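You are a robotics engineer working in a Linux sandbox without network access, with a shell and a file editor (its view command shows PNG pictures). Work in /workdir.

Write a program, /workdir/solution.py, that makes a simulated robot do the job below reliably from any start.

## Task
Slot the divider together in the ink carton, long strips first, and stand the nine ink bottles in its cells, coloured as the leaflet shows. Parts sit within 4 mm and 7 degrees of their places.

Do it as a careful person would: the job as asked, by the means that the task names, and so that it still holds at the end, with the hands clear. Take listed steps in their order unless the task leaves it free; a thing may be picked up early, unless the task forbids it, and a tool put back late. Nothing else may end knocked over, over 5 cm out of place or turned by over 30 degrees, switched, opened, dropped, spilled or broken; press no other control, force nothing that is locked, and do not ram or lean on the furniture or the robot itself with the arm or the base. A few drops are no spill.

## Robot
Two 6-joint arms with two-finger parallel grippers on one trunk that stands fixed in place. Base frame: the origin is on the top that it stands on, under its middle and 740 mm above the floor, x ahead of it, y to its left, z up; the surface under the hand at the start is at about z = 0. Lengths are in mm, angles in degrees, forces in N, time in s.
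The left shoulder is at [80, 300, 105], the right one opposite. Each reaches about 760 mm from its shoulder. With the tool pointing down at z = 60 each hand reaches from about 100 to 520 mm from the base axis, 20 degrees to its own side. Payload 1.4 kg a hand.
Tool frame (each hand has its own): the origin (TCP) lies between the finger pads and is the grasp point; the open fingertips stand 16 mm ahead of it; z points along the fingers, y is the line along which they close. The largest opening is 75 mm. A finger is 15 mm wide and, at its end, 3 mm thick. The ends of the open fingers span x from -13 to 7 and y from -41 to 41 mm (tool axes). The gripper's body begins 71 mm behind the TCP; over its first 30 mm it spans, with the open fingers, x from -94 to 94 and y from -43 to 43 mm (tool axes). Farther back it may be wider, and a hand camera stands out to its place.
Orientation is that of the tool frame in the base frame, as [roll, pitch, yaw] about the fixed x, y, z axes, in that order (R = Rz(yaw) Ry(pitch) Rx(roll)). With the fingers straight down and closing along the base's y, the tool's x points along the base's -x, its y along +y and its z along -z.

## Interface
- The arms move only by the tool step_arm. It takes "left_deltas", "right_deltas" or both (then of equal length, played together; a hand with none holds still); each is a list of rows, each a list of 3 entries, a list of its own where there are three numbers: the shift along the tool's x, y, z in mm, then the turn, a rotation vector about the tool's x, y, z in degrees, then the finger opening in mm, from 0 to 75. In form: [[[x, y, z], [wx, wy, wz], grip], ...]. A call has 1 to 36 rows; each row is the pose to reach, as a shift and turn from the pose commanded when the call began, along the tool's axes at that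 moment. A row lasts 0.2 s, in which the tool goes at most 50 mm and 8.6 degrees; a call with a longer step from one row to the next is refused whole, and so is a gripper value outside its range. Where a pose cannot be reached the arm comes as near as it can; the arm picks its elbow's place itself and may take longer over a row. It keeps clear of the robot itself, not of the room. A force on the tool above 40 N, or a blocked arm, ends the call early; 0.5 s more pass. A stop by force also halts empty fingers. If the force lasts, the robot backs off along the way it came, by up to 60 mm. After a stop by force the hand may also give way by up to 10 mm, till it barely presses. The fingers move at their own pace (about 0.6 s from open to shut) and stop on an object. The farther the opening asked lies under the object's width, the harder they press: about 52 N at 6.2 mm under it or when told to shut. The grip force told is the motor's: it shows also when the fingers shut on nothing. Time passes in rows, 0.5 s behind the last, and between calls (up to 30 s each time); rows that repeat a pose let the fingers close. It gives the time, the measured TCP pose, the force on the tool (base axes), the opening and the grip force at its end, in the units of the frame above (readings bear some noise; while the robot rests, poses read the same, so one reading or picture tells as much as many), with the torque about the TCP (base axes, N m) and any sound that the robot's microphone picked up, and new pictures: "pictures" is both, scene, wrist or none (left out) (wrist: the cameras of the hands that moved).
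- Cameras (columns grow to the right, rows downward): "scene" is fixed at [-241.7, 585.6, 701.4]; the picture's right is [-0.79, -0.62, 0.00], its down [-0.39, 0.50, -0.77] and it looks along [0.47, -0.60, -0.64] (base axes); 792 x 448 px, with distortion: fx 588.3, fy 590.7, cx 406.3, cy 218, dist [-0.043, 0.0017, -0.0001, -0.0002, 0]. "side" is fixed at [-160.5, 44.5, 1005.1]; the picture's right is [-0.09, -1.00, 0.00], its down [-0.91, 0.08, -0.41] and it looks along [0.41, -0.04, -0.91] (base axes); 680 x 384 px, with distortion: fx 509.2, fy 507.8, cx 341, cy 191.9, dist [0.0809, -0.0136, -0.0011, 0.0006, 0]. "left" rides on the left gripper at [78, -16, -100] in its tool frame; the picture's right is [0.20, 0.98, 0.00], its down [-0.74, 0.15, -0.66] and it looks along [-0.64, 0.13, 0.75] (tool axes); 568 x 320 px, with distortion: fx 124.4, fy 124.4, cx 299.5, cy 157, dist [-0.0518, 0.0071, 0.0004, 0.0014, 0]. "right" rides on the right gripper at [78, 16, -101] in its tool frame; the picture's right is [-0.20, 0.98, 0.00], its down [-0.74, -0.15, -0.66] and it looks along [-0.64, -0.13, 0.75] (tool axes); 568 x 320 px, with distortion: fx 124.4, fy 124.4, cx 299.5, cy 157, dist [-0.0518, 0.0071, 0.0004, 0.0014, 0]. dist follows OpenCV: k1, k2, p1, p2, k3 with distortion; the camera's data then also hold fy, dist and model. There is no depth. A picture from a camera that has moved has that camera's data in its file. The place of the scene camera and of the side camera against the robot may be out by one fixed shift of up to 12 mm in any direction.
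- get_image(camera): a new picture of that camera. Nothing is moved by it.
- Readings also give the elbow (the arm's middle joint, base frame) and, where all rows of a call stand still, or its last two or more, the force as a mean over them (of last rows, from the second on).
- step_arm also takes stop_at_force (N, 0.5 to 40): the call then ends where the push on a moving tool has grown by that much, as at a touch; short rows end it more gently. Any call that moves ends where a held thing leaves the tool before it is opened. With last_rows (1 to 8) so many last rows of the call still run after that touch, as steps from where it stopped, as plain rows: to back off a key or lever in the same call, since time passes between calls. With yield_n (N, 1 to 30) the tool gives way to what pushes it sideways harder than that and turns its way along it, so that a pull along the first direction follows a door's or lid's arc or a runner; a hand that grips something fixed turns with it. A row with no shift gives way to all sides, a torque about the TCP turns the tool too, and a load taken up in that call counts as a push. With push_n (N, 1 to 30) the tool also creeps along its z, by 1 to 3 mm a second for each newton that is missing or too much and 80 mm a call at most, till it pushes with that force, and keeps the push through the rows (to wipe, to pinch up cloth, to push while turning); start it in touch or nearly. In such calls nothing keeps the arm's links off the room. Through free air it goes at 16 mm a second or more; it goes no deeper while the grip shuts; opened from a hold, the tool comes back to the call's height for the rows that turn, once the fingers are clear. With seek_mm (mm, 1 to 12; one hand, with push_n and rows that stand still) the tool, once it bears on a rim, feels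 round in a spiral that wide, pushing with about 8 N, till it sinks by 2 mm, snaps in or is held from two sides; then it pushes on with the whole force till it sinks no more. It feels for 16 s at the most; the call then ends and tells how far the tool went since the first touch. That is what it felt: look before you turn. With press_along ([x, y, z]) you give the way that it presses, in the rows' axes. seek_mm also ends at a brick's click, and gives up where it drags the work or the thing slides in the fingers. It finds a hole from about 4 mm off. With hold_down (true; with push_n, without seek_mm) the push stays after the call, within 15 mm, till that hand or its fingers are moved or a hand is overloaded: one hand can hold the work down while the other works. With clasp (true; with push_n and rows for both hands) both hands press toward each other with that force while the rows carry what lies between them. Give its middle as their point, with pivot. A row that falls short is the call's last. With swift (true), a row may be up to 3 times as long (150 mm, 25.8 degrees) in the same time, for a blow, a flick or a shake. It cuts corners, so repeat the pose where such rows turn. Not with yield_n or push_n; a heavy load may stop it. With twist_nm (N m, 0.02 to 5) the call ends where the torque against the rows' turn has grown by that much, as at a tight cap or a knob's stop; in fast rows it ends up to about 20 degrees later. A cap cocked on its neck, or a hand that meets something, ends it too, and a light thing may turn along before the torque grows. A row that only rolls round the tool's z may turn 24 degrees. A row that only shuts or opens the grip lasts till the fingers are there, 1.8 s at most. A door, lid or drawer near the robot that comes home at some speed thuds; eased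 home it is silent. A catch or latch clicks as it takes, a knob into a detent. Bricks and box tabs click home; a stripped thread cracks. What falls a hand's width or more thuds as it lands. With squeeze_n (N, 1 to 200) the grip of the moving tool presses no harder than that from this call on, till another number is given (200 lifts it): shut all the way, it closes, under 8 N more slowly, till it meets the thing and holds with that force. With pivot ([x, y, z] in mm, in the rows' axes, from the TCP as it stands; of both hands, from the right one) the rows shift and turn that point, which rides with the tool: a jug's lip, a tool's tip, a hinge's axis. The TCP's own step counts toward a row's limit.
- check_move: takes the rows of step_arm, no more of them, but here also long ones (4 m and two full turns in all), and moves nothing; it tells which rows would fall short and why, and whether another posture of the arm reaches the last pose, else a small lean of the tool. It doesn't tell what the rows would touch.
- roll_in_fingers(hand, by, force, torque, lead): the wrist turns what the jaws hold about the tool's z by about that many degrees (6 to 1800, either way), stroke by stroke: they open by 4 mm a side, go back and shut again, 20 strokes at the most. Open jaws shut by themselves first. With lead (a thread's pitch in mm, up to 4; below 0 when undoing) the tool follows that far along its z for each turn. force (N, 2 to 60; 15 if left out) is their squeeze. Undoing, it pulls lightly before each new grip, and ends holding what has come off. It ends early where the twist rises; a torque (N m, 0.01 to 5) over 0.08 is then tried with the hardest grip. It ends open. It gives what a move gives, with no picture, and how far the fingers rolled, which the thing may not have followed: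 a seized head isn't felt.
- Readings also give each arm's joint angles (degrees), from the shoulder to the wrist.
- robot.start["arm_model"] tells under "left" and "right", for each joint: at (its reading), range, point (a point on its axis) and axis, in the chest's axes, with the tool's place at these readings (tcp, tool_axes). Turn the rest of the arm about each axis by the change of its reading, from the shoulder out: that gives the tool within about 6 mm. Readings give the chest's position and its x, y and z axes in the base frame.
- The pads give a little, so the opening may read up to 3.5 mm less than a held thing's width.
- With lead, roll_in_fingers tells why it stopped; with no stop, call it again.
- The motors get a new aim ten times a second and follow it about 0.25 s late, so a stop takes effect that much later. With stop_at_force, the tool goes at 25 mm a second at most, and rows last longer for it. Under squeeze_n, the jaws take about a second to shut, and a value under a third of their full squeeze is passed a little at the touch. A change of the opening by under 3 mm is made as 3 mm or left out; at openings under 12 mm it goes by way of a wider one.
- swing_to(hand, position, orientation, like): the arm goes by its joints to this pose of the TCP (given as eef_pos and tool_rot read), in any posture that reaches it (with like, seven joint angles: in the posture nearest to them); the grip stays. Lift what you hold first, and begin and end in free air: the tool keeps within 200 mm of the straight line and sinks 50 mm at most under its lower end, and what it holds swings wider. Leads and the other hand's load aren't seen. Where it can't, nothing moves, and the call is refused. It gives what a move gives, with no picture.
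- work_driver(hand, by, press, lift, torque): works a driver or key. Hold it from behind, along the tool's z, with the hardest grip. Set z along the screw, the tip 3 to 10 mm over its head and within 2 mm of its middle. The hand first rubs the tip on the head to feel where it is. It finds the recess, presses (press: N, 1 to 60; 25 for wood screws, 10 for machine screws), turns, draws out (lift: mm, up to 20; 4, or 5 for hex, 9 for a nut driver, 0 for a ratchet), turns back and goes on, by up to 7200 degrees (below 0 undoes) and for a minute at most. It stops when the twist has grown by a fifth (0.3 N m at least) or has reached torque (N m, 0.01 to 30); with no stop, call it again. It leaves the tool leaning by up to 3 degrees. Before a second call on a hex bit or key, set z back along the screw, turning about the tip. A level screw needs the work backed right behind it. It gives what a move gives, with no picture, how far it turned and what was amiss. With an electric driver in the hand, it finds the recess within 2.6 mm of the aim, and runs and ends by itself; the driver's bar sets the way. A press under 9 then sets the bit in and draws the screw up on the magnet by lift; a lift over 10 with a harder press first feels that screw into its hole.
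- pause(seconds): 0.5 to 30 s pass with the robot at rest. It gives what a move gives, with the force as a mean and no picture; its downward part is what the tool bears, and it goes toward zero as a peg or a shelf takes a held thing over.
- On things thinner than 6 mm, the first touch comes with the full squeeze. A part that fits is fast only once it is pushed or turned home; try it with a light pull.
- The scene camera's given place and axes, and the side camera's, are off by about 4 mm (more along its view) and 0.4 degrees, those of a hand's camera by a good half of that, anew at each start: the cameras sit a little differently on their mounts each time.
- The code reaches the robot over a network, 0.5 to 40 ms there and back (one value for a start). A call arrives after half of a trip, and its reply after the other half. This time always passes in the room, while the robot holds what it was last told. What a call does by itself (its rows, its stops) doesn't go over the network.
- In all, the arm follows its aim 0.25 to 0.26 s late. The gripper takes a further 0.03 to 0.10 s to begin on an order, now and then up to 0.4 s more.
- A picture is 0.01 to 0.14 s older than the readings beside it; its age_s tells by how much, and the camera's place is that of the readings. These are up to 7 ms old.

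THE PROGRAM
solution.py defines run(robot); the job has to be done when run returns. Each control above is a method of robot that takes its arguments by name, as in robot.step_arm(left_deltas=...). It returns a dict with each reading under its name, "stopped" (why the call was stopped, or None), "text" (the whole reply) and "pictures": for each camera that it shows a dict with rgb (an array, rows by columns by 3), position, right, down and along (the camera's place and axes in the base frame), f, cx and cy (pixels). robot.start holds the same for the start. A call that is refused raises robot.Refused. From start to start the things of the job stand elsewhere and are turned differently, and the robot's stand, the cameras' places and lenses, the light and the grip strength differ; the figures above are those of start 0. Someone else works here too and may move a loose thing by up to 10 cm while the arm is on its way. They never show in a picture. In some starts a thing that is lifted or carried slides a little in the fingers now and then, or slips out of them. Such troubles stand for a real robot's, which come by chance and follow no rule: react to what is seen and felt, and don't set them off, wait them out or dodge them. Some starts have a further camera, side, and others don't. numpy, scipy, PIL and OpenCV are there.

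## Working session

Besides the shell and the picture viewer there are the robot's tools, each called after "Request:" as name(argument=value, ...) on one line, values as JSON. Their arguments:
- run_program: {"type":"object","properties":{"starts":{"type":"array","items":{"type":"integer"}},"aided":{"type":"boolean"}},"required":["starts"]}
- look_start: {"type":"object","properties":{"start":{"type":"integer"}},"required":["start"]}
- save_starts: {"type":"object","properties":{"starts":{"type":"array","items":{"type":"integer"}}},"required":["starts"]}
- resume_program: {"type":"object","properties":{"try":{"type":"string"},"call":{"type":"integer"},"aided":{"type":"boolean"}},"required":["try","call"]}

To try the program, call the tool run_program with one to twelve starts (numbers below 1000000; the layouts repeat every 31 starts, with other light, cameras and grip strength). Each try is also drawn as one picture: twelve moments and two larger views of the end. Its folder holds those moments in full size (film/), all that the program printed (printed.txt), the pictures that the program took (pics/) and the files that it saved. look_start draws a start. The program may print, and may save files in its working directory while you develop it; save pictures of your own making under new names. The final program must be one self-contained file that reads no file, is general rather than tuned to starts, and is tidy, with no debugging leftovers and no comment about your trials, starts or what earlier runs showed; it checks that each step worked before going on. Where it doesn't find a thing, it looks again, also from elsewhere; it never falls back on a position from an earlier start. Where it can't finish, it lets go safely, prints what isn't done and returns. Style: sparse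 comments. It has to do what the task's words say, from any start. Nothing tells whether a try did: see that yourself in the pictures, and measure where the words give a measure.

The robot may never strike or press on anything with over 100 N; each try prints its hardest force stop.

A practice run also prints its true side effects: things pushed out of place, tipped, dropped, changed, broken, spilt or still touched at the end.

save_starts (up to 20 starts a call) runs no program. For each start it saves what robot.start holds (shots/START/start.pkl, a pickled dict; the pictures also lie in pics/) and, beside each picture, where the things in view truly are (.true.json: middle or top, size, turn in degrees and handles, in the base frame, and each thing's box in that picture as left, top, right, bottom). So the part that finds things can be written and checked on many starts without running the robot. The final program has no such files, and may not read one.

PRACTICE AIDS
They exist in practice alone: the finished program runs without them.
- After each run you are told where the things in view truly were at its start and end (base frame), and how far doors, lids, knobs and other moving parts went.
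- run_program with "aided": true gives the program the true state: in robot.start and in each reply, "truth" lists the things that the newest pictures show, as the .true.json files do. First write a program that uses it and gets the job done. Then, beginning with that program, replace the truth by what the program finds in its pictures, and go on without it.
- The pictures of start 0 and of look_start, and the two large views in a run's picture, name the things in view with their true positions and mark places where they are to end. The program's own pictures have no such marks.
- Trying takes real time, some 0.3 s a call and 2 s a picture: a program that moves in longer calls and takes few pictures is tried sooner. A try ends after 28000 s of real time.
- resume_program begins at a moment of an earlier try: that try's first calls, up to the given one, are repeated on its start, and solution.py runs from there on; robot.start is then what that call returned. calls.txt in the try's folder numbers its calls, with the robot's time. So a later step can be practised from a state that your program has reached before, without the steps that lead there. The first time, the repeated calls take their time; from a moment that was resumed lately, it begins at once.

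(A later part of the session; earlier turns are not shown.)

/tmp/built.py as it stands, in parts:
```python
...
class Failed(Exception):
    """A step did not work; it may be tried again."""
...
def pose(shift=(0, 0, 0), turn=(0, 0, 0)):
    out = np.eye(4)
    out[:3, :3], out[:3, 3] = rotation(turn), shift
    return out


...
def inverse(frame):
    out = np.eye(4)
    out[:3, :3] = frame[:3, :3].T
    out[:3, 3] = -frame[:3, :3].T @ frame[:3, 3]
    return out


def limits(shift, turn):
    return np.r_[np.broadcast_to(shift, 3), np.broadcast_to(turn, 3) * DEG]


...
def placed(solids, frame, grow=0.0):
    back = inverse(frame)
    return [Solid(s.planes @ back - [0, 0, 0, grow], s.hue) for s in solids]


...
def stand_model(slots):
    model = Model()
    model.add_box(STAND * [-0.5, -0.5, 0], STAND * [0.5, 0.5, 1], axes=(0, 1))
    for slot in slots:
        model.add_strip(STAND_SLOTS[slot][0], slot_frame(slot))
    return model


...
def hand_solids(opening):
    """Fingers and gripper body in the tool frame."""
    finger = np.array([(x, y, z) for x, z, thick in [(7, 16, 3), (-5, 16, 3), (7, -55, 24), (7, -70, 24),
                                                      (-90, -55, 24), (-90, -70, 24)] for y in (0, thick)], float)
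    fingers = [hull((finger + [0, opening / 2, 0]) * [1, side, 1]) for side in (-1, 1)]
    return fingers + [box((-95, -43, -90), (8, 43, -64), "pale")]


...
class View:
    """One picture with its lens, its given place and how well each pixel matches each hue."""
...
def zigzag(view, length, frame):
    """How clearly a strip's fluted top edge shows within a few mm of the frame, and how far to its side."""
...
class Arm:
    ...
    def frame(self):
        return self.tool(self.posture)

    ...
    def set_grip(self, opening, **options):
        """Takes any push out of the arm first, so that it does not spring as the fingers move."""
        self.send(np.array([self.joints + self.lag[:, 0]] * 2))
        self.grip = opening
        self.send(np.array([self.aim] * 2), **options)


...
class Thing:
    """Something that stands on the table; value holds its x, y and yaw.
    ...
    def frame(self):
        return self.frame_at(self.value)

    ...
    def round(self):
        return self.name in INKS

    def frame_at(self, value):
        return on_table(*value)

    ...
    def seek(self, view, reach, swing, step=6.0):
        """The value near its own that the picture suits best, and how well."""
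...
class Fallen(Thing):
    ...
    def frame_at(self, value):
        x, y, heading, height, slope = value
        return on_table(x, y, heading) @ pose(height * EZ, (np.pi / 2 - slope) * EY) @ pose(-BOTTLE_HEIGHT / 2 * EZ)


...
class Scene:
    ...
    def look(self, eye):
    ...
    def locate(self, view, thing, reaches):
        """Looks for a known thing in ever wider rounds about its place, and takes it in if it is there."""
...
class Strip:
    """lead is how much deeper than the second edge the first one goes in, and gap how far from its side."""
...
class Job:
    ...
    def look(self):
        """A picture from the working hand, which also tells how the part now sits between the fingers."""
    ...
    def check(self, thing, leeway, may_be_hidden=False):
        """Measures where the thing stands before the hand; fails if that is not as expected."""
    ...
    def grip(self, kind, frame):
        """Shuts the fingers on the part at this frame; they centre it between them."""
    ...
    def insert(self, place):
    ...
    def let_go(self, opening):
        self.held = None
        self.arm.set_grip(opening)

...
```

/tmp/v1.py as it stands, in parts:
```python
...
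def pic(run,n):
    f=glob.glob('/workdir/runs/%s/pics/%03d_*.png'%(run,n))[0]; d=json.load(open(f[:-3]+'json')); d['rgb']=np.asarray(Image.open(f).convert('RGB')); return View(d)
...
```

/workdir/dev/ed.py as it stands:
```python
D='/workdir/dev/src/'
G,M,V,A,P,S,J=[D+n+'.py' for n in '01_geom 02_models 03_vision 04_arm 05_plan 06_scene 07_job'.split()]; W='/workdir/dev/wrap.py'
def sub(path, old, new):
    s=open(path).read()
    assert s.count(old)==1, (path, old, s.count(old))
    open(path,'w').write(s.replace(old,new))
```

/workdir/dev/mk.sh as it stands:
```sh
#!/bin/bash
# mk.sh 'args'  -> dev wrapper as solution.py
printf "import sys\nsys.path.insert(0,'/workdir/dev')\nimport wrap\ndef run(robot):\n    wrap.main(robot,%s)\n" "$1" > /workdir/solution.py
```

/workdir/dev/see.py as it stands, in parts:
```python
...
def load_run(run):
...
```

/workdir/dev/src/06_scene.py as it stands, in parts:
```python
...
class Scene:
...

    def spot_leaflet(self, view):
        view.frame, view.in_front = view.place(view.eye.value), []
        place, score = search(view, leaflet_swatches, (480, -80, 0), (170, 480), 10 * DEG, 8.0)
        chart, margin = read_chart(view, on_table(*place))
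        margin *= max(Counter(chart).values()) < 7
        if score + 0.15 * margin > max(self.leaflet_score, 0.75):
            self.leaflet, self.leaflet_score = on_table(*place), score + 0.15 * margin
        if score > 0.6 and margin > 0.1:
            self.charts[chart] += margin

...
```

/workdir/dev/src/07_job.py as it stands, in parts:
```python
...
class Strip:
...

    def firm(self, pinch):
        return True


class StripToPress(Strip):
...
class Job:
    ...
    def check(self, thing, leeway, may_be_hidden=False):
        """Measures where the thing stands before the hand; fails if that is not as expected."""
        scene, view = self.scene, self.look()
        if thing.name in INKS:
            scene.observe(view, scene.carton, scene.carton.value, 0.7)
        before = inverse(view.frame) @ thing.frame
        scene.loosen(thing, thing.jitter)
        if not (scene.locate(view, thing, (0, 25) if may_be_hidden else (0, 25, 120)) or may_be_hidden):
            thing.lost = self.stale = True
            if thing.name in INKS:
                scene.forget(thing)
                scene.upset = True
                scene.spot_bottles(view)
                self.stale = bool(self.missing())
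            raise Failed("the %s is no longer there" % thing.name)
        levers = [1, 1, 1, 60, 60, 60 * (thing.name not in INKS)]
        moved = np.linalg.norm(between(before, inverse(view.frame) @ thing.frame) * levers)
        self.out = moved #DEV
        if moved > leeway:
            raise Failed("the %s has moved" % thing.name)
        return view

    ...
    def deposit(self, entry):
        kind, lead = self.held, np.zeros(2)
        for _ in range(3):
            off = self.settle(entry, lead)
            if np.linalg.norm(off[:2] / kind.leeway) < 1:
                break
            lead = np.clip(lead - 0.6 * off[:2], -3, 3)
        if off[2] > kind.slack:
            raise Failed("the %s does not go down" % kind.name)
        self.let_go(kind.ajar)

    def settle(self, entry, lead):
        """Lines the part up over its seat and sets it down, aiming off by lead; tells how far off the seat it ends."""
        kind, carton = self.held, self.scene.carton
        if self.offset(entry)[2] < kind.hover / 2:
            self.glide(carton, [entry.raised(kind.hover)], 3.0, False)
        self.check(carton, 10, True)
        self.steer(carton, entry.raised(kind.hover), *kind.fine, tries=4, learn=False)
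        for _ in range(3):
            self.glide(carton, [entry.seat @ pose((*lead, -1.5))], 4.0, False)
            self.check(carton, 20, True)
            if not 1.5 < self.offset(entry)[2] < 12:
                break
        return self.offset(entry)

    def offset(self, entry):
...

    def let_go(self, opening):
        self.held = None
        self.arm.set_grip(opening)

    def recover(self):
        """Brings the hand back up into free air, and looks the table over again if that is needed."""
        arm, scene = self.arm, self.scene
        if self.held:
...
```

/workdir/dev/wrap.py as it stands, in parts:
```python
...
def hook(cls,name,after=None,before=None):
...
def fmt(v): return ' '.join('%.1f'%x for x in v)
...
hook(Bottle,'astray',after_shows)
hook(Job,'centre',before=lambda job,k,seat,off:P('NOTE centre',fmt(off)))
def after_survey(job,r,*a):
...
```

View /tmp/m1.png

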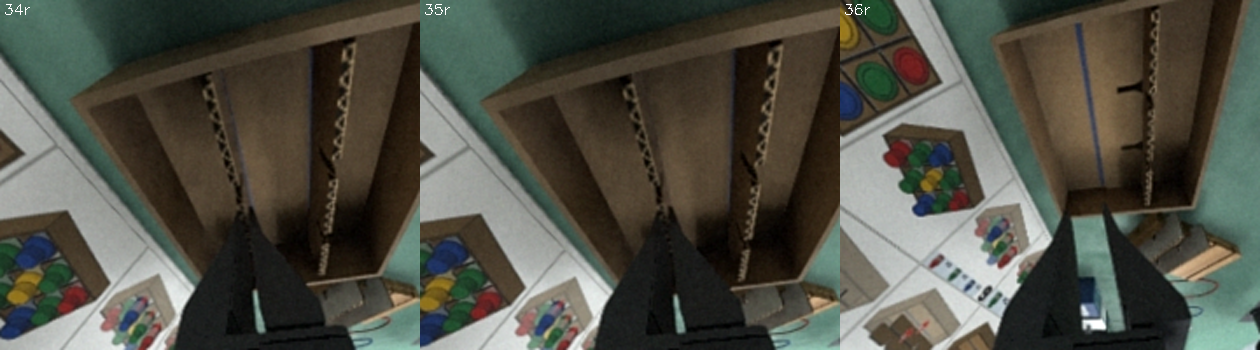

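View /tmp/m.png

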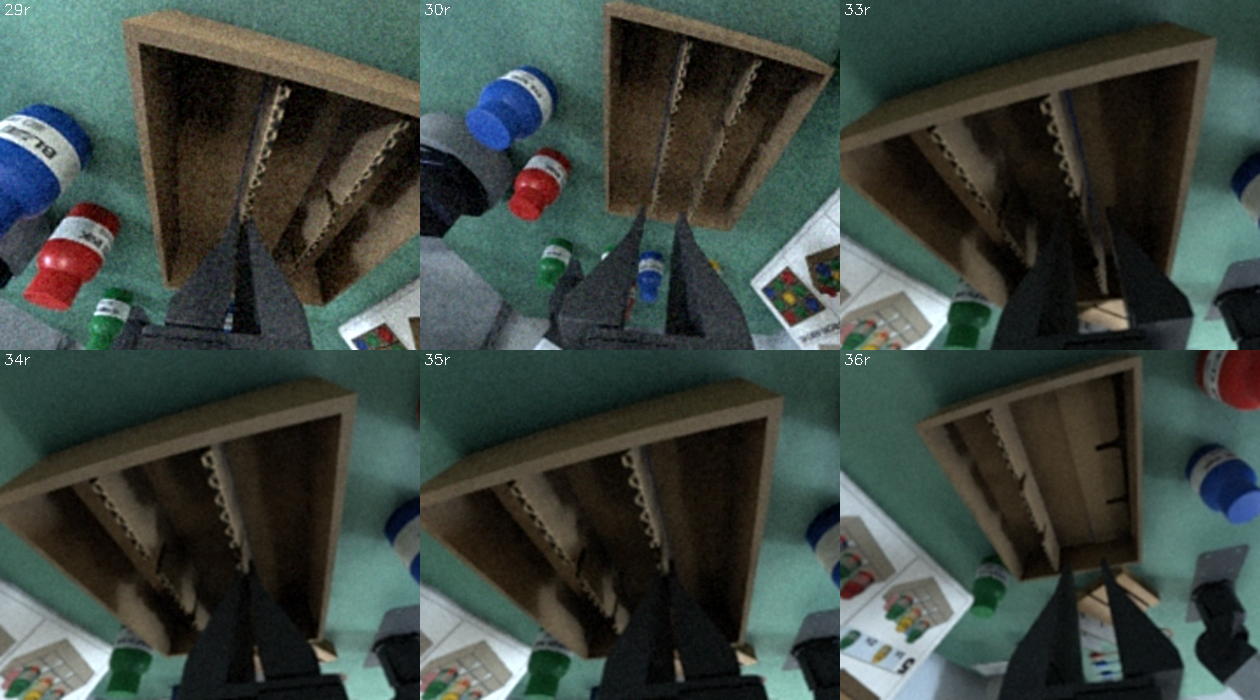

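```bash
cd /workdir/dev; sed -n '/^class Arm/,$p' src/04_arm.py; sed -n 88,97p ../runs/041_start207/calls.txt; sed -n 93,100p ../runs/041_start445/calls.txt
```

```text
class Arm:
    """One arm: its kinematics, and moves that allow for the friction and play in its joints.

    A posture holds the true angles: the readings less the play, plus the estimated errors in value.
    """

    def __init__(self, robot, name):
        self.robot, self.name = robot, name
        model, chest = robot.start["arm_model"][name], np.array(robot.start["chest position"]) * EZ
        self.real = np.linalg.norm(model["axis"], axis=1) > 0.5
        self.zero, self.limits = (np.radians(model[key])[self.real] for key in ("at", "range"))
        self.points = np.array(model["point"])[self.real] + chest
        self.axes = unit(np.array(model["axis"])[self.real])
        self.tcp = pose(np.array(model["tcp"]) + chest, rotvec(np.array(model["tool_axes"]).T))
        self.mount = inverse(self.tcp) @ View(robot.start["pictures"][name]).frame
        self.value, self.play, self.joints = np.zeros(6), np.zeros(6), self.zero
        self.lag = np.c_[np.zeros(6), np.ones(6)]
        self.lag_spread = np.tile(np.diag([0.2 * DEG, 0.15]) ** 2, (6, 1, 1))
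        self.grip = self.opening = 75.0
        self.aim, self.aim_known = self.zero, False
        self.keep_clear, self.wariness = [], 0.0

    @property
    def posture(self):
        return self.joints - self.play + self.value

    @property
    def frame(self):
        return self.tool(self.posture)

    def camera(self, change=0.0):
        return self.tool(self.posture + change) @ self.mount

    def links(self, joints):
        """How each link has moved from the model's posture, for any number of postures."""
        angles = (np.asarray(joints) - self.zero)[..., None, None]
        cross = np.cross(np.eye(3), self.axes[:, None])
        moves = np.zeros(angles.shape[:-2] + (4, 4))
        moves[..., :3, :3] = np.eye(3) + np.sin(angles) * cross + (1 - np.cos(angles)) * (cross @ cross)
        moves[..., :3, 3] = self.points - (moves[..., :3, :3] @ self.points[..., None])[..., 0]
        moves[..., 3, 3] = 1
        for k in range(1, 6):
            moves[..., k, :, :] = moves[..., k - 1, :, :] @ moves[..., k, :, :]
        return moves

    def tool(self, joints):
        return self.links(joints)[..., 5, :, :] @ self.tcp

    def pivots(self, links):
        return (links[..., :3, :3] @ self.points[..., None])[..., 0] + links[..., :3, 3]

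    def slopes(self, links):
        """The TCP's shift and the tool's turn, in base axes, for a turn of each joint."""
        axes = (links[..., :3, :3] @ self.axes[..., None])[..., 0]
        levers = (links[..., 5:, :, :] @ self.tcp)[..., :3, 3] - self.pivots(links)
        return np.concatenate([np.cross(axes, levers), axes], -1).swapaxes(-1, -2)

    def solve(self, goals):
        """Postures for tool frames, and how far each is from a joint's stop (below 0 if out of reach)."""
        shape, goals = np.shape(goals)[:-2], np.reshape(goals, (-1, 4, 4))
        joints = np.tile(np.radians([0.0, 10, 100, 60, 90, 0]), (len(goals), 1))
        away = goals[:, :2, 3] - 45 * goals[:, :2, 0] - 165 * goals[:, :2, 2] - self.points[0, :2]
        joints[:, 0] = np.arctan2(away[:, 1], away[:, 0]) * self.axes[0, 2]
        for _ in range(12):
            links = self.links(joints)
            tool = links[:, 5] @ self.tcp
            error = np.c_[goals[:, :3, 3] - tool[:, :3, 3], rotvec(goals[:, :3, :3] @ tool[:, :3, :3].swapaxes(1, 2))]
            miss = (abs(error) * [1, 1, 1, 200, 200, 200]).max(1)
            if miss.max() < 0.01:
                break
            step = np.linalg.solve(self.slopes(links) + 1e-9 * np.eye(6), error[..., None])[..., 0]
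            step /= np.maximum(abs(step[:, :5]).max(1, keepdims=True) / 0.5, 1)
            joints = np.clip(joints + step, *(self.limits + [-0.2, 0.2]).T)
        return joints.reshape(shape + (6,)), np.where(miss < 0.1, self.room(joints), -1.0).reshape(shape)

    def room(self, postures):
        """The least angle left to a stop, to a stretched elbow or to a straight wrist."""
        low = np.maximum(self.limits[:, 0], np.radians([-180, -180, 22, -180, 30, -180]))
        high = np.minimum(self.limits[:, 1], np.radians([180, 180, 165, 180, 150, 180]))
        return np.minimum(postures - self.value - low, high - postures + self.value).min(-1)

    def note(self, reply):
        joints = np.radians(reply[self.name + "_joint angles"])[self.real]
        miss = reply[self.name + "_eef_pos"] - self.tool(joints)[:3, 3]
        joints += np.linalg.pinv(self.slopes(self.links(joints))[:3]) @ miss
        self.play = np.clip(self.play + joints - self.joints, -SLACK, SLACK)
        self.joints, self.opening = joints, reply[self.name + "_grip_width"]

    def restate_aim(self):
        """Rows count from the commanded pose, which is known again only after a swing."""
        frame = self.tool(self.joints)
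        angles = Rotation.from_matrix(frame[:3, :3]).as_euler("xyz", degrees=True)
        like = np.zeros(len(self.real))
        like[self.real] = np.degrees(self.joints)
        self.aim, self.aim_known = self.joints, True
        with contextlib.suppress(self.robot.Refused):
            self.note(self.robot.swing_to(hand=self.name, position=frame[:3, 3].tolist(),
                                          orientation=angles.tolist(), like=like.tolist()))
        self.lag[:, 0] = 0

    def send(self, aims, **options):
        aims = np.vstack([self.aim, np.clip(aims, *(self.limits + [0.003, -0.003]).T)])
        strides = [between(*self.tool(pair)) / limits(44, 7.5) for pair in zip(aims, aims[1:])]
        counts = [int(np.linalg.norm(stride.reshape(2, 3), axis=1).max()) + 1 for stride in strides]
        aims = np.vstack([np.linspace(a, b, n + 1)[1:] for a, b, n in zip(aims, aims[1:], counts)])
        for first in range(0, len(aims), 22):
            batch = aims[first:first + 22]
            steps = [between(self.tool(self.aim), frame) for frame in self.tool(batch)]
            rows = [[step[:3].tolist(), np.degrees(step[3:]).tolist(), float(self.grip)] for step in steps]
            reply = self.robot.step_arm(**{self.name + "_deltas": rows}, pictures="none", **options)
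            self.aim = batch[-1]
            self.note(reply)
            cramped = "would meet" in reply["text"]
            self.wariness = min(self.wariness + 5 * cramped, 20)
            if reply["stopped"] or cramped:
                self.aim, self.aim_known = self.joints, False
                raise Failed(reply["stopped"] or "the %s arm is too near the robot itself" % self.name)
            if abs(self.aim - self.joints).max() > 5 * DEG:
                self.aim_known = False
                raise Failed("the %s arm is held back" % self.name)

    def follow(self, path, pace, learn=False):
        """Goes through the postures at no more than pace mm a row, leading each joint by its lag."""
        path = np.vstack([self.posture, path])
        dense = np.vstack([np.linspace(a, b, 12, endpoint=False) for a, b in zip(path, path[1:])] + [path[-1:]])
        frames = self.tool(dense)
        steps = np.array([between(a, b) for a, b in zip(frames, frames[1:])])
        turn = np.clip(pace / 2, 1, 6) * DEG
        rows = np.maximum(np.linalg.norm(steps[:, :3], axis=1) / pace, np.linalg.norm(steps[:, 3:], axis=1) / turn)
        rows = np.r_[0, np.cumsum(rows + 1e-9)]
        speeds = np.ones(int(np.ceil(rows[-1])))
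        if len(speeds) > 2:
            speeds = np.r_[0.4, speeds, 0.4]
        at = np.cumsum(speeds) / speeds.sum() * rows[-1]
        sag, gain = self.lag.T
        resting = (self.aim + self.joints + sag) / 2
        aims, way, last = [], np.zeros(6), path[0]
        for goal in np.stack([np.interp(at, rows, angles) for angles in dense.T], -1):
            friction = FRICTION + LOAD_FRICTION * abs(self.slopes(self.links(goal))[2])
            moved = abs(goal - last) > 0.1 * DEG
            way, last = np.where(moved, np.sign(goal - last), way), np.where(moved, goal, last)
            aims.append(np.where(way, goal - self.value + sag + way * (gain * friction + SLACK), resting))
        self.send(np.array(aims))
        self.lag_spread[:, 0, 0] += (0.04 * DEG) ** 2 + min(0.02 * abs(path[-1] - path[0])[:4].max(), 0.2 * DEG) ** 2
        self.log = (path[0], path[-1], way, moved, len(aims), learn) #DEV
        if learn:
            self.learn_lag(way * moved * friction)

    def learn_lag(self, friction):
        for k in np.flatnonzero(friction):
            share, spread = np.array([1.0, friction[k]]), self.lag_spread[k]
            gain = spread @ share / (share @ spread @ share + SCATTER ** 2)
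            self.lag[k] += gain * np.clip(self.aim[k] - self.joints[k] - share @ self.lag[k], -3 * SCATTER, 3 * SCATTER)
            self.lag_spread[k] = spread - np.outer(gain, share @ spread)

    def steer(self, goal, carried, tolerance, tries=8, learn=True):
        """Brings a frame that rides with the tool to the goal, moving only the joints that are worth it."""
        def error(change):
            return between(goal, self.tool(self.posture + change) @ carried) / tolerance

        for _ in range(tries):
            miss = error(0.0)
            if abs(miss).max() < 1:
                break
            slopes = np.stack([error(d) - miss for d in np.eye(6) * 1e-3], -1) * 1e3 * JOINT_SETS[:, None]
            steps = -np.linalg.pinv(slopes) @ miss
            steps = np.sign(steps) * np.maximum(abs(steps), LEAST_STEP) * JOINT_SETS
            left = (miss + (slopes @ steps[..., None])[..., 0]) ** 2
            blur = ((slopes * SCATTER) ** 2).sum(-1)
            self.follow([self.posture + steps[(left + left ** 2 + blur).sum(1).argmin()]], 6.0, learn)
        return abs(error(0.0)).max()

    def set_grip(self, opening, **options):
        """Takes any push out of the arm first, so that it does not spring as the fingers move."""
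        self.send(np.array([self.joints + self.lag[:, 0]] * 2))
        self.grip = opening
        self.send(np.array([self.aim] * 2), **options)
88 180.9 s step_arm
89 180.9 s get_image
90 182.3 s step_arm
91 182.3 s get_image
92 183.7 s step_arm
93 184.8 s step_arm
94 186.8 s step_arm
95 188.7 s step_arm
96 188.7 s get_image
97 190.7 s step_arm
93 160.2 s get_image
94 161.7 s step_arm
95 161.7 s get_image
96 163.1 s step_arm
97 164.2 s step_arm
98 166.2 s step_arm
99 168.1 s step_arm
100 168.2 s get_image
```

```bash
cd /workdir; cat > solution.py <<'E'
import numpy as np
def show(r,tag):
    t=r['truth']; c=[x for x in t if x['name']=='ink carton'][0]; a=np.radians(c['yaw']); R=np.array([[np.cos(a),np.sin(a)],[-np.sin(a),np.cos(a)]])
    print(tag,r.get('right_grip_width'),r.get('right_eef_pos'),[((R@(np.array(x['centre'][:2])-c['centre'][:2])).round(1).tolist(),x['centre'][2],x['tilt']) for x in t if 'long' in x['name']])
def run(robot):
    show(robot.get_image(camera='right'),'now')
    robot.pause(seconds=0.5)
    show(robot.get_image(camera='right'),'later')
    robot.pause(seconds=2)
    show(robot.get_image(camera='right'),'later')
E
```

```text
(no output)
```

Request:
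resume_program(try="041_start207", call=93, aided=true)

```text
start 207: the program ran to its end; ended at 188 s after 5 calls; force stops 0; side effects: long strip is still touched; picture: runs/042_start207/film.png
truly, at the start (base frame, mm): ink carton middle [398.0, -243.0, 25.0], turned -90.0 degrees; long divider strip middle [270.0, 15.0, 33.0], turned -127.0 degrees; short divider strip middle [340.0, -38.0, 33.0], turned -127.0 degrees; long divider strip middle [305.0, -11.0, 33.0], turned -127.0 degrees; short divider strip middle [375.0, -65.0, 33.0], turned -127.0 degrees; red ink bottle middle [384.0, -454.0, 40.0], turned 36.0 degrees; green ink bottle middle [290.0, -401.0, 40.0], turned -94.0 degrees; blue ink bottle middle [166.0, -597.0, 40.0], turned -18.0 degrees; green ink bottle middle [431.0, -376.0, 40.0], turned 78.0 degrees; yellow ink bottle middle [446.0, -537.0, 40.0], turned -154.0 degrees; green ink bottle middle [216.0, -208.0, 40.0], turned -25.0 degrees; blue ink bottle middle [222.0, -365.0, 40.0], turned 177.0 degrees; green ink bottle middle [508.0, -461.0, 40.0], turned -9.0 degrees; red ink bottle middle [422.0, -610.0, 40.0], turned 178.0 degrees; blue plug middle [404.0, 338.0, 7.0], turned -90.0 degrees; blue plug middle [404.0, 252.0, 7.0], turned -90.0 degrees
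truly, at the end (base frame, mm): ink carton middle [399.0, -243.0, 25.0], turned -91.0 degrees; long divider strip middle [374.0, -243.0, 25.0], turned -91.0 degrees; short divider strip middle [340.0, -38.0, 33.0], turned -127.0 degrees; long divider strip middle [418.0, -242.0, 25.0], turned -91.0 degrees; short divider strip middle [375.0, -65.0, 33.0], turned -127.0 degrees; red ink bottle middle [384.0, -454.0, 40.0], turned 36.0 degrees; green ink bottle middle [290.0, -401.0, 40.0], turned -94.0 degrees; blue ink bottle middle [166.0, -597.0, 40.0], turned -18.0 degrees; green ink bottle middle [431.0, -376.0, 40.0], turned 78.0 degrees; yellow ink bottle middle [446.0, -537.0, 40.0], turned -154.0 degrees; green ink bottle middle [216.0, -208.0, 40.0], turned -25.0 degrees; blue ink bottle middle [222.0, -365.0, 40.0], turned 177.0 degrees; green ink bottle middle [508.0, -461.0, 40.0], turned -9.0 degrees; red ink bottle middle [422.0, -610.0, 40.0], turned 178.0 degrees; ink carton leaflet middle [616.0, -202.0, 133.0], turned -90.0 degrees; blue lead middle [291.0, 295.0, 3.0]
now None None [([0.4, -25.0], 25.0, 0), ([-1.3, 19.0], 25.0, 12)]
later None None [([0.4, -25.0], 25.0, 0), ([-1.3, 19.0], 25.0, 12)]
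later None None [([0.4, -25.0], 25.0, 0), ([-1.3, 19.0], 25.0, 12)]
```

Request:
resume_program(try="041_start445", call=97, aided=true)

```text
start 445: the program ran to its end; ended at 168 s after 5 calls; force stops 0; side effects: long strip is still touched; picture: runs/043_start445/film.png
truly, at the start (base frame, mm): ink carton middle [246.0, 55.0, 25.0], turned -94.0 degrees; long divider strip middle [191.0, 239.0, 33.0], turned -59.0 degrees; short divider strip middle [266.0, 284.0, 33.0], turned -59.0 degrees; long divider strip middle [228.0, 261.0, 33.0], turned -59.0 degrees; short divider strip middle [304.0, 307.0, 33.0], turned -59.0 degrees; red ink bottle middle [101.0, 4.0, 40.0], turned -171.0 degrees; green ink bottle middle [166.0, -158.0, 40.0], turned -172.0 degrees; blue ink bottle middle [230.0, -167.0, 40.0], turned -81.0 degrees; green ink bottle middle [368.0, 142.0, 40.0], turned -127.0 degrees; yellow ink bottle middle [336.0, -178.0, 40.0], turned -132.0 degrees; green ink bottle middle [73.0, -156.0, 40.0], turned 106.0 degrees; blue ink bottle middle [103.0, 79.0, 40.0], turned 82.0 degrees; green ink bottle middle [317.0, -293.0, 40.0], turned -164.0 degrees; red ink bottle middle [185.0, -270.0, 40.0], turned 78.0 degrees; red plug middle [303.0, 402.0, 7.0], turned -90.0 degrees; strip stand middle [247.0, 273.0, 11.0], turned -59.0 degrees
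truly, at the end (base frame, mm): ink carton middle [246.0, 59.0, 25.0], turned -93.0 degrees; long divider strip middle [269.0, 58.0, 25.0], turned -94.0 degrees; short divider strip middle [267.0, 284.0, 33.0], turned -59.0 degrees; long divider strip middle [219.0, 60.0, 25.0], turned -93.0 degrees; short divider strip middle [304.0, 307.0, 33.0], turned -59.0 degrees; red ink bottle middle [101.0, 4.0, 40.0], turned -171.0 degrees; green ink bottle middle [166.0, -158.0, 40.0], turned -172.0 degrees; blue ink bottle middle [230.0, -167.0, 40.0], turned -81.0 degrees; green ink bottle middle [368.0, 142.0, 40.0], turned -127.0 degrees; yellow ink bottle middle [336.0, -178.0, 40.0], turned -132.0 degrees; green ink bottle middle [73.0, -156.0, 40.0], turned 106.0 degrees; blue ink bottle middle [103.0, 79.0, 40.0], turned 82.0 degrees; green ink bottle middle [317.0, -293.0, 40.0], turned -164.0 degrees; red ink bottle middle [185.0, -270.0, 40.0], turned 78.0 degrees; red lead middle [191.0, 445.0, 3.0]; red plug middle [303.0, 402.0, 7.0], turned -90.0 degrees
now None None [([-0.2, 23.0], 25.0, 0), ([0.4, -27.0], 25.0, 11)]
later None None [([-0.2, 23.0], 25.0, 0), ([0.4, -27.0], 25.0, 12)]
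later None None [([-0.2, 23.0], 25.0, 0), ([0.4, -27.0], 25.0, 12)]
```

```bash
cd /workdir; cat > solution.py <<'E'
import numpy as np
def show(r,tag):
    t=r['truth']; c=[x for x in t if x['name']=='ink carton'][0]; a=np.radians(c['yaw']); R=np.array([[np.cos(a),np.sin(a)],[-np.sin(a),np.cos(a)]])
    print(tag,r.get('right_grip_width'),r.get('right_eef_pos'),r.get('right_tool_rot'),r.get('right_wrist_force'),[((R@(np.array(x['centre'][:2])-c['centre'][:2])).round(1).tolist(),x['centre'][2],x['tilt']) for x in t if 'long' in x['name']][1:])
def run(robot):
    for g in (0,7,10.5,14,20):
        show(robot.step_arm(right_deltas=[[[0,0,0],[0,0,0],g]]*2,pictures='wrist'),g)
E
```

```text
(no output)
```

Request:
resume_program(try="041_start207", call=92, aided=true)

```text
start 207: the program ran to its end; ended at 189 s after 5 calls; force stops 0; side effects: none; picture: runs/044_start207/film.png
truly, at the start (base frame, mm): ink carton middle [398.0, -243.0, 25.0], turned -90.0 degrees; long divider strip middle [270.0, 15.0, 33.0], turned -127.0 degrees; short divider strip middle [340.0, -38.0, 33.0], turned -127.0 degrees; long divider strip middle [305.0, -11.0, 33.0], turned -127.0 degrees; short divider strip middle [375.0, -65.0, 33.0], turned -127.0 degrees; red ink bottle middle [384.0, -454.0, 40.0], turned 36.0 degrees; green ink bottle middle [290.0, -401.0, 40.0], turned -94.0 degrees; blue ink bottle middle [166.0, -597.0, 40.0], turned -18.0 degrees; green ink bottle middle [431.0, -376.0, 40.0], turned 78.0 degrees; yellow ink bottle middle [446.0, -537.0, 40.0], turned -154.0 degrees; green ink bottle middle [216.0, -208.0, 40.0], turned -25.0 degrees; blue ink bottle middle [222.0, -365.0, 40.0], turned 177.0 degrees; green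 ink bottle middle [508.0, -461.0, 40.0], turned -9.0 degrees; red ink bottle middle [422.0, -610.0, 40.0], turned 178.0 degrees; blue plug middle [404.0, 338.0, 7.0], turned -90.0 degrees; blue plug middle [404.0, 252.0, 7.0], turned -90.0 degrees
truly, at the end (base frame, mm): ink carton middle [399.0, -243.0, 25.0], turned -91.0 degrees; long divider strip middle [374.0, -243.0, 25.0], turned -91.0 degrees; short divider strip middle [340.0, -38.0, 33.0], turned -127.0 degrees; long divider strip middle [422.0, -243.0, 25.0], turned -91.0 degrees; short divider strip middle [375.0, -65.0, 33.0], turned -127.0 degrees; red ink bottle middle [384.0, -454.0, 40.0], turned 36.0 degrees; green ink bottle middle [290.0, -401.0, 40.0], turned -94.0 degrees; blue ink bottle middle [166.0, -597.0, 40.0], turned -18.0 degrees; green ink bottle middle [431.0, -376.0, 40.0], turned 78.0 degrees; yellow ink bottle middle [446.0, -537.0, 40.0], turned -154.0 degrees; green ink bottle middle [216.0, -208.0, 40.0], turned -25.0 degrees; blue ink bottle middle [222.0, -365.0, 40.0], turned 177.0 degrees; green ink bottle middle [508.0, -461.0, 40.0], turned -9.0 degrees; red ink bottle middle [422.0, -610.0, 40.0], turned 178.0 degrees; ink carton leaflet middle [616.0, -202.0, 133.0], turned -90.0 degrees; blue lead middle [291.0, 295.0, 3.0]
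0 3.4 [423.0, -245.5, 47.1] [178.8, 7.9, -90.0] [2.3, 1.3, 0.4] [([-0.4, 23.0], 25.0, 0)]
7 9.2 [423.0, -245.6, 47.2] [178.8, 7.9, -90.0] [2.2, 0.4, 0.4] [([-0.4, 23.0], 25.0, 1)]
10.5 10.0 [423.0, -245.6, 47.2] [178.8, 7.9, -90.0] [3.1, 0.1, -0.5] [([-0.4, 23.0], 25.0, 1)]
14 14.1 [422.9, -245.3, 47.2] [178.8, 7.9, -89.9] [3.2, 0.2, -0.1] [([-0.4, 23.0], 25.0, 1)]
20 20.1 [422.9, -245.6, 47.2] [178.8, 7.9, -90.0] [2.6, -0.2, -0.6] [([-0.4, 23.0], 25.0, 1)]
```

Request:
resume_program(try="041_start445", call=96, aided=true)

```text
start 445: the program ran to its end; ended at 168 s after 5 calls; force stops 0; side effects: none; picture: runs/045_start445/film.png
truly, at the start (base frame, mm): ink carton middle [246.0, 55.0, 25.0], turned -94.0 degrees; long divider strip middle [191.0, 239.0, 33.0], turned -59.0 degrees; short divider strip middle [266.0, 284.0, 33.0], turned -59.0 degrees; long divider strip middle [228.0, 261.0, 33.0], turned -59.0 degrees; short divider strip middle [304.0, 307.0, 33.0], turned -59.0 degrees; red ink bottle middle [101.0, 4.0, 40.0], turned -171.0 degrees; green ink bottle middle [166.0, -158.0, 40.0], turned -172.0 degrees; blue ink bottle middle [230.0, -167.0, 40.0], turned -81.0 degrees; green ink bottle middle [368.0, 142.0, 40.0], turned -127.0 degrees; yellow ink bottle middle [336.0, -178.0, 40.0], turned -132.0 degrees; green ink bottle middle [73.0, -156.0, 40.0], turned 106.0 degrees; blue ink bottle middle [103.0, 79.0, 40.0], turned 82.0 degrees; green ink bottle middle [317.0, -293.0, 40.0], turned -164.0 degrees; red ink bottle middle [185.0, -270.0, 40.0], turned 78.0 degrees; red plug middle [303.0, 402.0, 7.0], turned -90.0 degrees; strip stand middle [247.0, 273.0, 11.0], turned -59.0 degrees
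truly, at the end (base frame, mm): ink carton middle [246.0, 59.0, 25.0], turned -93.0 degrees; long divider strip middle [269.0, 58.0, 25.0], turned -94.0 degrees; short divider strip middle [267.0, 284.0, 33.0], turned -59.0 degrees; long divider strip middle [222.0, 60.0, 25.0], turned -93.0 degrees; short divider strip middle [304.0, 307.0, 33.0], turned -59.0 degrees; red ink bottle middle [101.0, 4.0, 40.0], turned -171.0 degrees; green ink bottle middle [166.0, -158.0, 40.0], turned -172.0 degrees; blue ink bottle middle [230.0, -167.0, 40.0], turned -81.0 degrees; green ink bottle middle [368.0, 142.0, 40.0], turned -127.0 degrees; yellow ink bottle middle [336.0, -178.0, 40.0], turned -132.0 degrees; green ink bottle middle [73.0, -156.0, 40.0], turned 106.0 degrees; blue ink bottle middle [103.0, 79.0, 40.0], turned 82.0 degrees; green ink bottle middle [317.0, -293.0, 40.0], turned -164.0 degrees; red ink bottle middle [185.0, -270.0, 40.0], turned 78.0 degrees; red lead middle [191.0, 445.0, 3.0]; red plug middle [303.0, 402.0, 7.0], turned -90.0 degrees
0 3.6 [209.6, 69.1, 47.7] [179.3, 13.0, -94.4] [0.3, -1.0, 0.5] [([0.3, -24.0], 25.0, 1)]
7 7.1 [209.6, 69.2, 47.8] [179.3, 13.1, -94.4] [0.8, 2.8, 0.6] [([0.2, -23.0], 25.0, 2)]
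10.5 10.1 [209.6, 69.1, 47.7] [179.3, 13.0, -94.4] [-0.5, -0.7, -0.5] [([0.3, -24.0], 25.0, 1)]
14 14.1 [209.6, 69.2, 47.8] [179.3, 13.1, -94.4] [1.4, 3.0, 1.2] [([0.3, -24.0], 25.0, 1)]
20 20.2 [209.6, 69.1, 47.7] [179.3, 13.0, -94.4] [-0.2, -0.4, -0.3] [([0.3, -24.0], 25.0, 1)]
```

```bash
cd /workdir/dev; python - <<'E'
from ed import *
sub(S,'''    def spot_leaflet(self, view):''','''    def turn_about(self, view, thing):
        """Tries the thing the other way round, as from afar the stand looks much alike from both ends."""
        thing.value[2] += np.pi
        found = self.locate(view, thing, (25, 120))
        thing.value[2] -= np.pi * (not found)
        return found

    def spot_leaflet(self, view):''')
sub(J,'''        if not (scene.locate(view, thing, (0, 25) if may_be_hidden else (0, 25, 120)) or may_be_hidden):
''','''        found = scene.locate(view, thing, (0, 25) if may_be_hidden else (0, 25, 120))
        if not (found or may_be_hidden or thing is scene.stand and scene.turn_about(view, thing)):
''')
sub(J,'''    def firm(self, pinch):
        return True

''','''    def leans(self, view, frame):
        """Whether the top edge shows at one of the open fingers rather than over the strip's foot."""
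        upright, *aside = (zigzag(view, self.span, frame @ pose(y * EY))[0] for y in (0, -9, 9))
        return max(aside) > max(upright, 0.3)

    def firm(self, pinch):
        return True

''')
sub(J,'''            raise Failed("the %s does not go down" % kind.name)
        self.let_go(kind.ajar)
''','''            raise Failed("the %s does not go down" % kind.name)
        self.let_go(kind.ajar)
        if kind.name == "long strip":
            self.keep_upright(kind, entry.seat)

    def keep_upright(self, kind, seat):
        """Stands a strip up again, by shutting the fingers, if it has tipped against one of them."""
        carton = self.scene.carton
        carton.awaited = placed(kind.model.solids, seat, 1.0)
        for _ in range(3):
            view = self.check(carton, np.inf, True)
            if not kind.leans(view, inverse(view.frame) @ carton.frame @ seat):
                break
            NOTE('leans') #DEV
            self.grip(kind, carton.frame @ seat)
            self.let_go(kind.ajar)
''')
sub(J,'''    def let_go(self, opening):
        self.held = None
        self.arm.set_grip(opening)
''','''    def let_go(self, opening):
        """A strip may rock as the fingers part, so they stay close to it at first."""
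        kind, self.held = self.held, None
        if isinstance(kind, Strip):
            self.arm.set_grip(CARD + 3)
        self.arm.set_grip(opening)
''')
sub(W,"hook(Job,'centre',","hook(Strip,'leans',lambda k,r,view,frame:P('    leans?',r,'pic',view.n,fmt([10*zigzag(view,k.span,frame@pose(y*EY))[0] for y in (-9,0,9)])))\nhook(Job,'centre',")
E
grep -n "^CARD" src/*.py
cat > /tmp/a3.py <<'E'
from see import *
import sys; sys.path.insert(0,'/tmp')
from v1 import pic
import glob
for run,n,others in (('041_start207',35,['042_start207','044_start207']),('041_start445',35,['043_start445','045_start445'])):
    views,fits=load_run(run); k,tag,m,fr,front,e=[f for f in fits if f[0]==n and f[1]=='carton'][-1]
    for o in others:
        f=sorted(glob.glob('/workdir/runs/%s/pics/*_right.png'%o))[-1]; v=pic(o,int(f.split('/')[-1][:3]))
        mount=View(dict(rgb=v.rgb,f=1,cx=0,cy=0,position=[78,16,-101],right=[-0.20,0.98,0],down=[-0.74,-0.15,-0.66],along=[-0.64,-0.13,0.75])).frame
        v.in_front=placed(hand_solids(20),inverse(mount),2.0)+placed(m.solids,fr)
        print(o,[round(float(zigzag(v,STRIP_LENGTH['long'],fr@STRIP_SEATS[1]@pose(y*EY))[0]),2) for y in (-9,0,9)])
views,fits=load_run('041_start478')
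for n in (15,):
    v=views[n]; print(n,v.name,v.frame[:3,3].round(),v.cast,v.level)
    for yaw in (74.3,254.3):
        t=Thing('stand',stand_model(range(4)),(314.8,-16.4,yaw*DEG))
        start,score=t.seek(v,25,8*DEG); f=fit(v,t.model,inverse(v.frame)@t.frame_at(start),np.diag(limits(10,3)**2)); print(yaw,score,f.support,f.count)
for n in range(1,15):
    v=views[n]; print(n,v.name,[round(Thing('stand',stand_model(range(4)),(314.8,-16.4,yaw*DEG)).seek(v,25,8*DEG)[1],2) for yaw in (74.3,254.3)],end='; ')
E
PYTHONPATH=.:$PYTHONPATH python /tmp/a3.py
```

```text
src/01_geom.py:21:CARD = 4.0
042_start207 [0.92, 0.49, 0.24]
044_start207 [0.22, 0.82, 0.21]
043_start445 [0.3, 0.82, 0.91]
045_start445 [0.3, 0.83, 0.17]
15 right [ 328. -129.  222.] [0.09 0.  ] 4.204705
74.3 0.7250761824958378 0.35528864781092606 154
254.3 0.8993899267358071 0.8000874890638671 227
1 scene [np.float64(0.93), np.float64(0.83)]; 2 side [np.float64(0.74), np.float64(0.91)]; 3 left [np.float64(0.47), np.float64(0.49)]; 4 right [np.float64(0.48), np.float64(0.47)]; 5 left [np.float64(0.55), np.float64(0.9)]; 6 left [np.float64(0.57), np.float64(0.91)]; 7 right [np.float64(0.67), np.float64(0.89)]; 8 right [np.float64(0.64), np.float64(0.89)]; 9 left [np.float64(0.65), np.float64(0.93)]; 10 left [np.float64(0.69), np.float64(0.92)]; 11 left [np.float64(0.4), np.float64(0.4)]; 12 right [np.float64(0.64), np.float64(0.94)]; 13 right [np.float64(0.7), np.float64(0.75)]; 14 right [np.float64(0.51), np.float64(0.51)]; 
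```

```bash
cd /workdir/dev; python - <<'E'
from ed import *
sub(J,'''        upright, *aside = (zigzag(view, self.span, frame @ pose(y * EY))[0] for y in (0, -9, 9))
        return max(aside) > max(upright, 0.3)
''','''        (clearness, aside), y = max((zigzag(view, self.span, frame @ pose(y * EY)), y) for y in (-7, 0, 7))
        return clearness > 0.38 and abs(y + aside) > 4
''')
sub(J,'''        if kind.name == "long strip":
            self.keep_upright(kind, entry.seat)

    def keep_upright(self, kind, seat):
        """Stands a strip up again, by shutting the fingers, if it has tipped against one of them."""
        carton = self.scene.carton
        carton.awaited = placed(kind.model.solids, seat, 1.0)
        for _ in range(3):
            view = self.check(carton, np.inf, True)
            if not kind.leans(view, inverse(view.frame) @ carton.frame @ seat):
                break
            NOTE('leans') #DEV
            self.grip(kind, carton.frame @ seat)
            self.let_go(kind.ajar)
''','''        for _ in range(3 * (kind.name == "long strip")):
            if not kind.leans(self.look(), inverse(self.arm.mount) @ self.carried):
                break
            NOTE('leans') #DEV
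            # Shutting the fingers stands it up again.
            self.grip(kind, self.arm.frame @ self.carried)
            self.let_go(kind.ajar)
''')
sub(W,"fmt([10*zigzag(view,k.span,frame@pose(y*EY))[0] for y in (-9,0,9)])","[np.round(zigzag(view,k.span,frame@pose(y*EY)),2).tolist() for y in (-7,0,7)]")
E
cat > /tmp/a3.py <<'E'
from see import *
import sys; sys.path.insert(0,'/tmp')
from v1 import pic
import glob
for run,n,others in (('041_start207',35,['042_start207','044_start207']),('041_start445',35,['043_start445','045_start445'])):
    views,fits=load_run(run); k,tag,m,fr,front,e=[f for f in fits if f[0]==n and f[1]=='carton'][-1]
    hfr=[f for f in fits if f[0]==n and f[1]=='held'][-1][3]
    for o in others:
        f=sorted(glob.glob('/workdir/runs/%s/pics/*_right.png'%o))[-1]; v=pic(o,int(f.split('/')[-1][:3]))
        mount=View(dict(rgb=v.rgb,f=1,cx=0,cy=0,position=[78,16,-101],right=[-0.20,0.98,0],down=[-0.74,-0.15,-0.66],along=[-0.64,-0.13,0.75])).frame
        v.in_front=placed(hand_solids(20),inverse(mount),2.0)+placed(m.solids,fr)
        print(o,[np.round(zigzag(v,STRIP_LENGTH['long'],hfr@pose(y*EY)),2).tolist() for y in (-7,0,7)],Strip('long').leans(v,hfr))
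E
PYTHONPATH=.:$PYTHONPATH python /tmp/a3.py
```

```text
042_start207 [[0.23, -2.5], [0.49, 5.0], [0.9, 1.5]] True
044_start207 [[0.63, 5.0], [0.77, 0.5], [0.16, -5.0]] False
043_start445 [[0.28, -2.0], [0.79, 4.5], [0.92, -0.5]] True
045_start445 [[0.85, 5.0], [0.82, -1.5], [0.22, -5.0]] False
```

```bash
cd /workdir/dev; ./mk.sh ""
```

```text
(no output)
```

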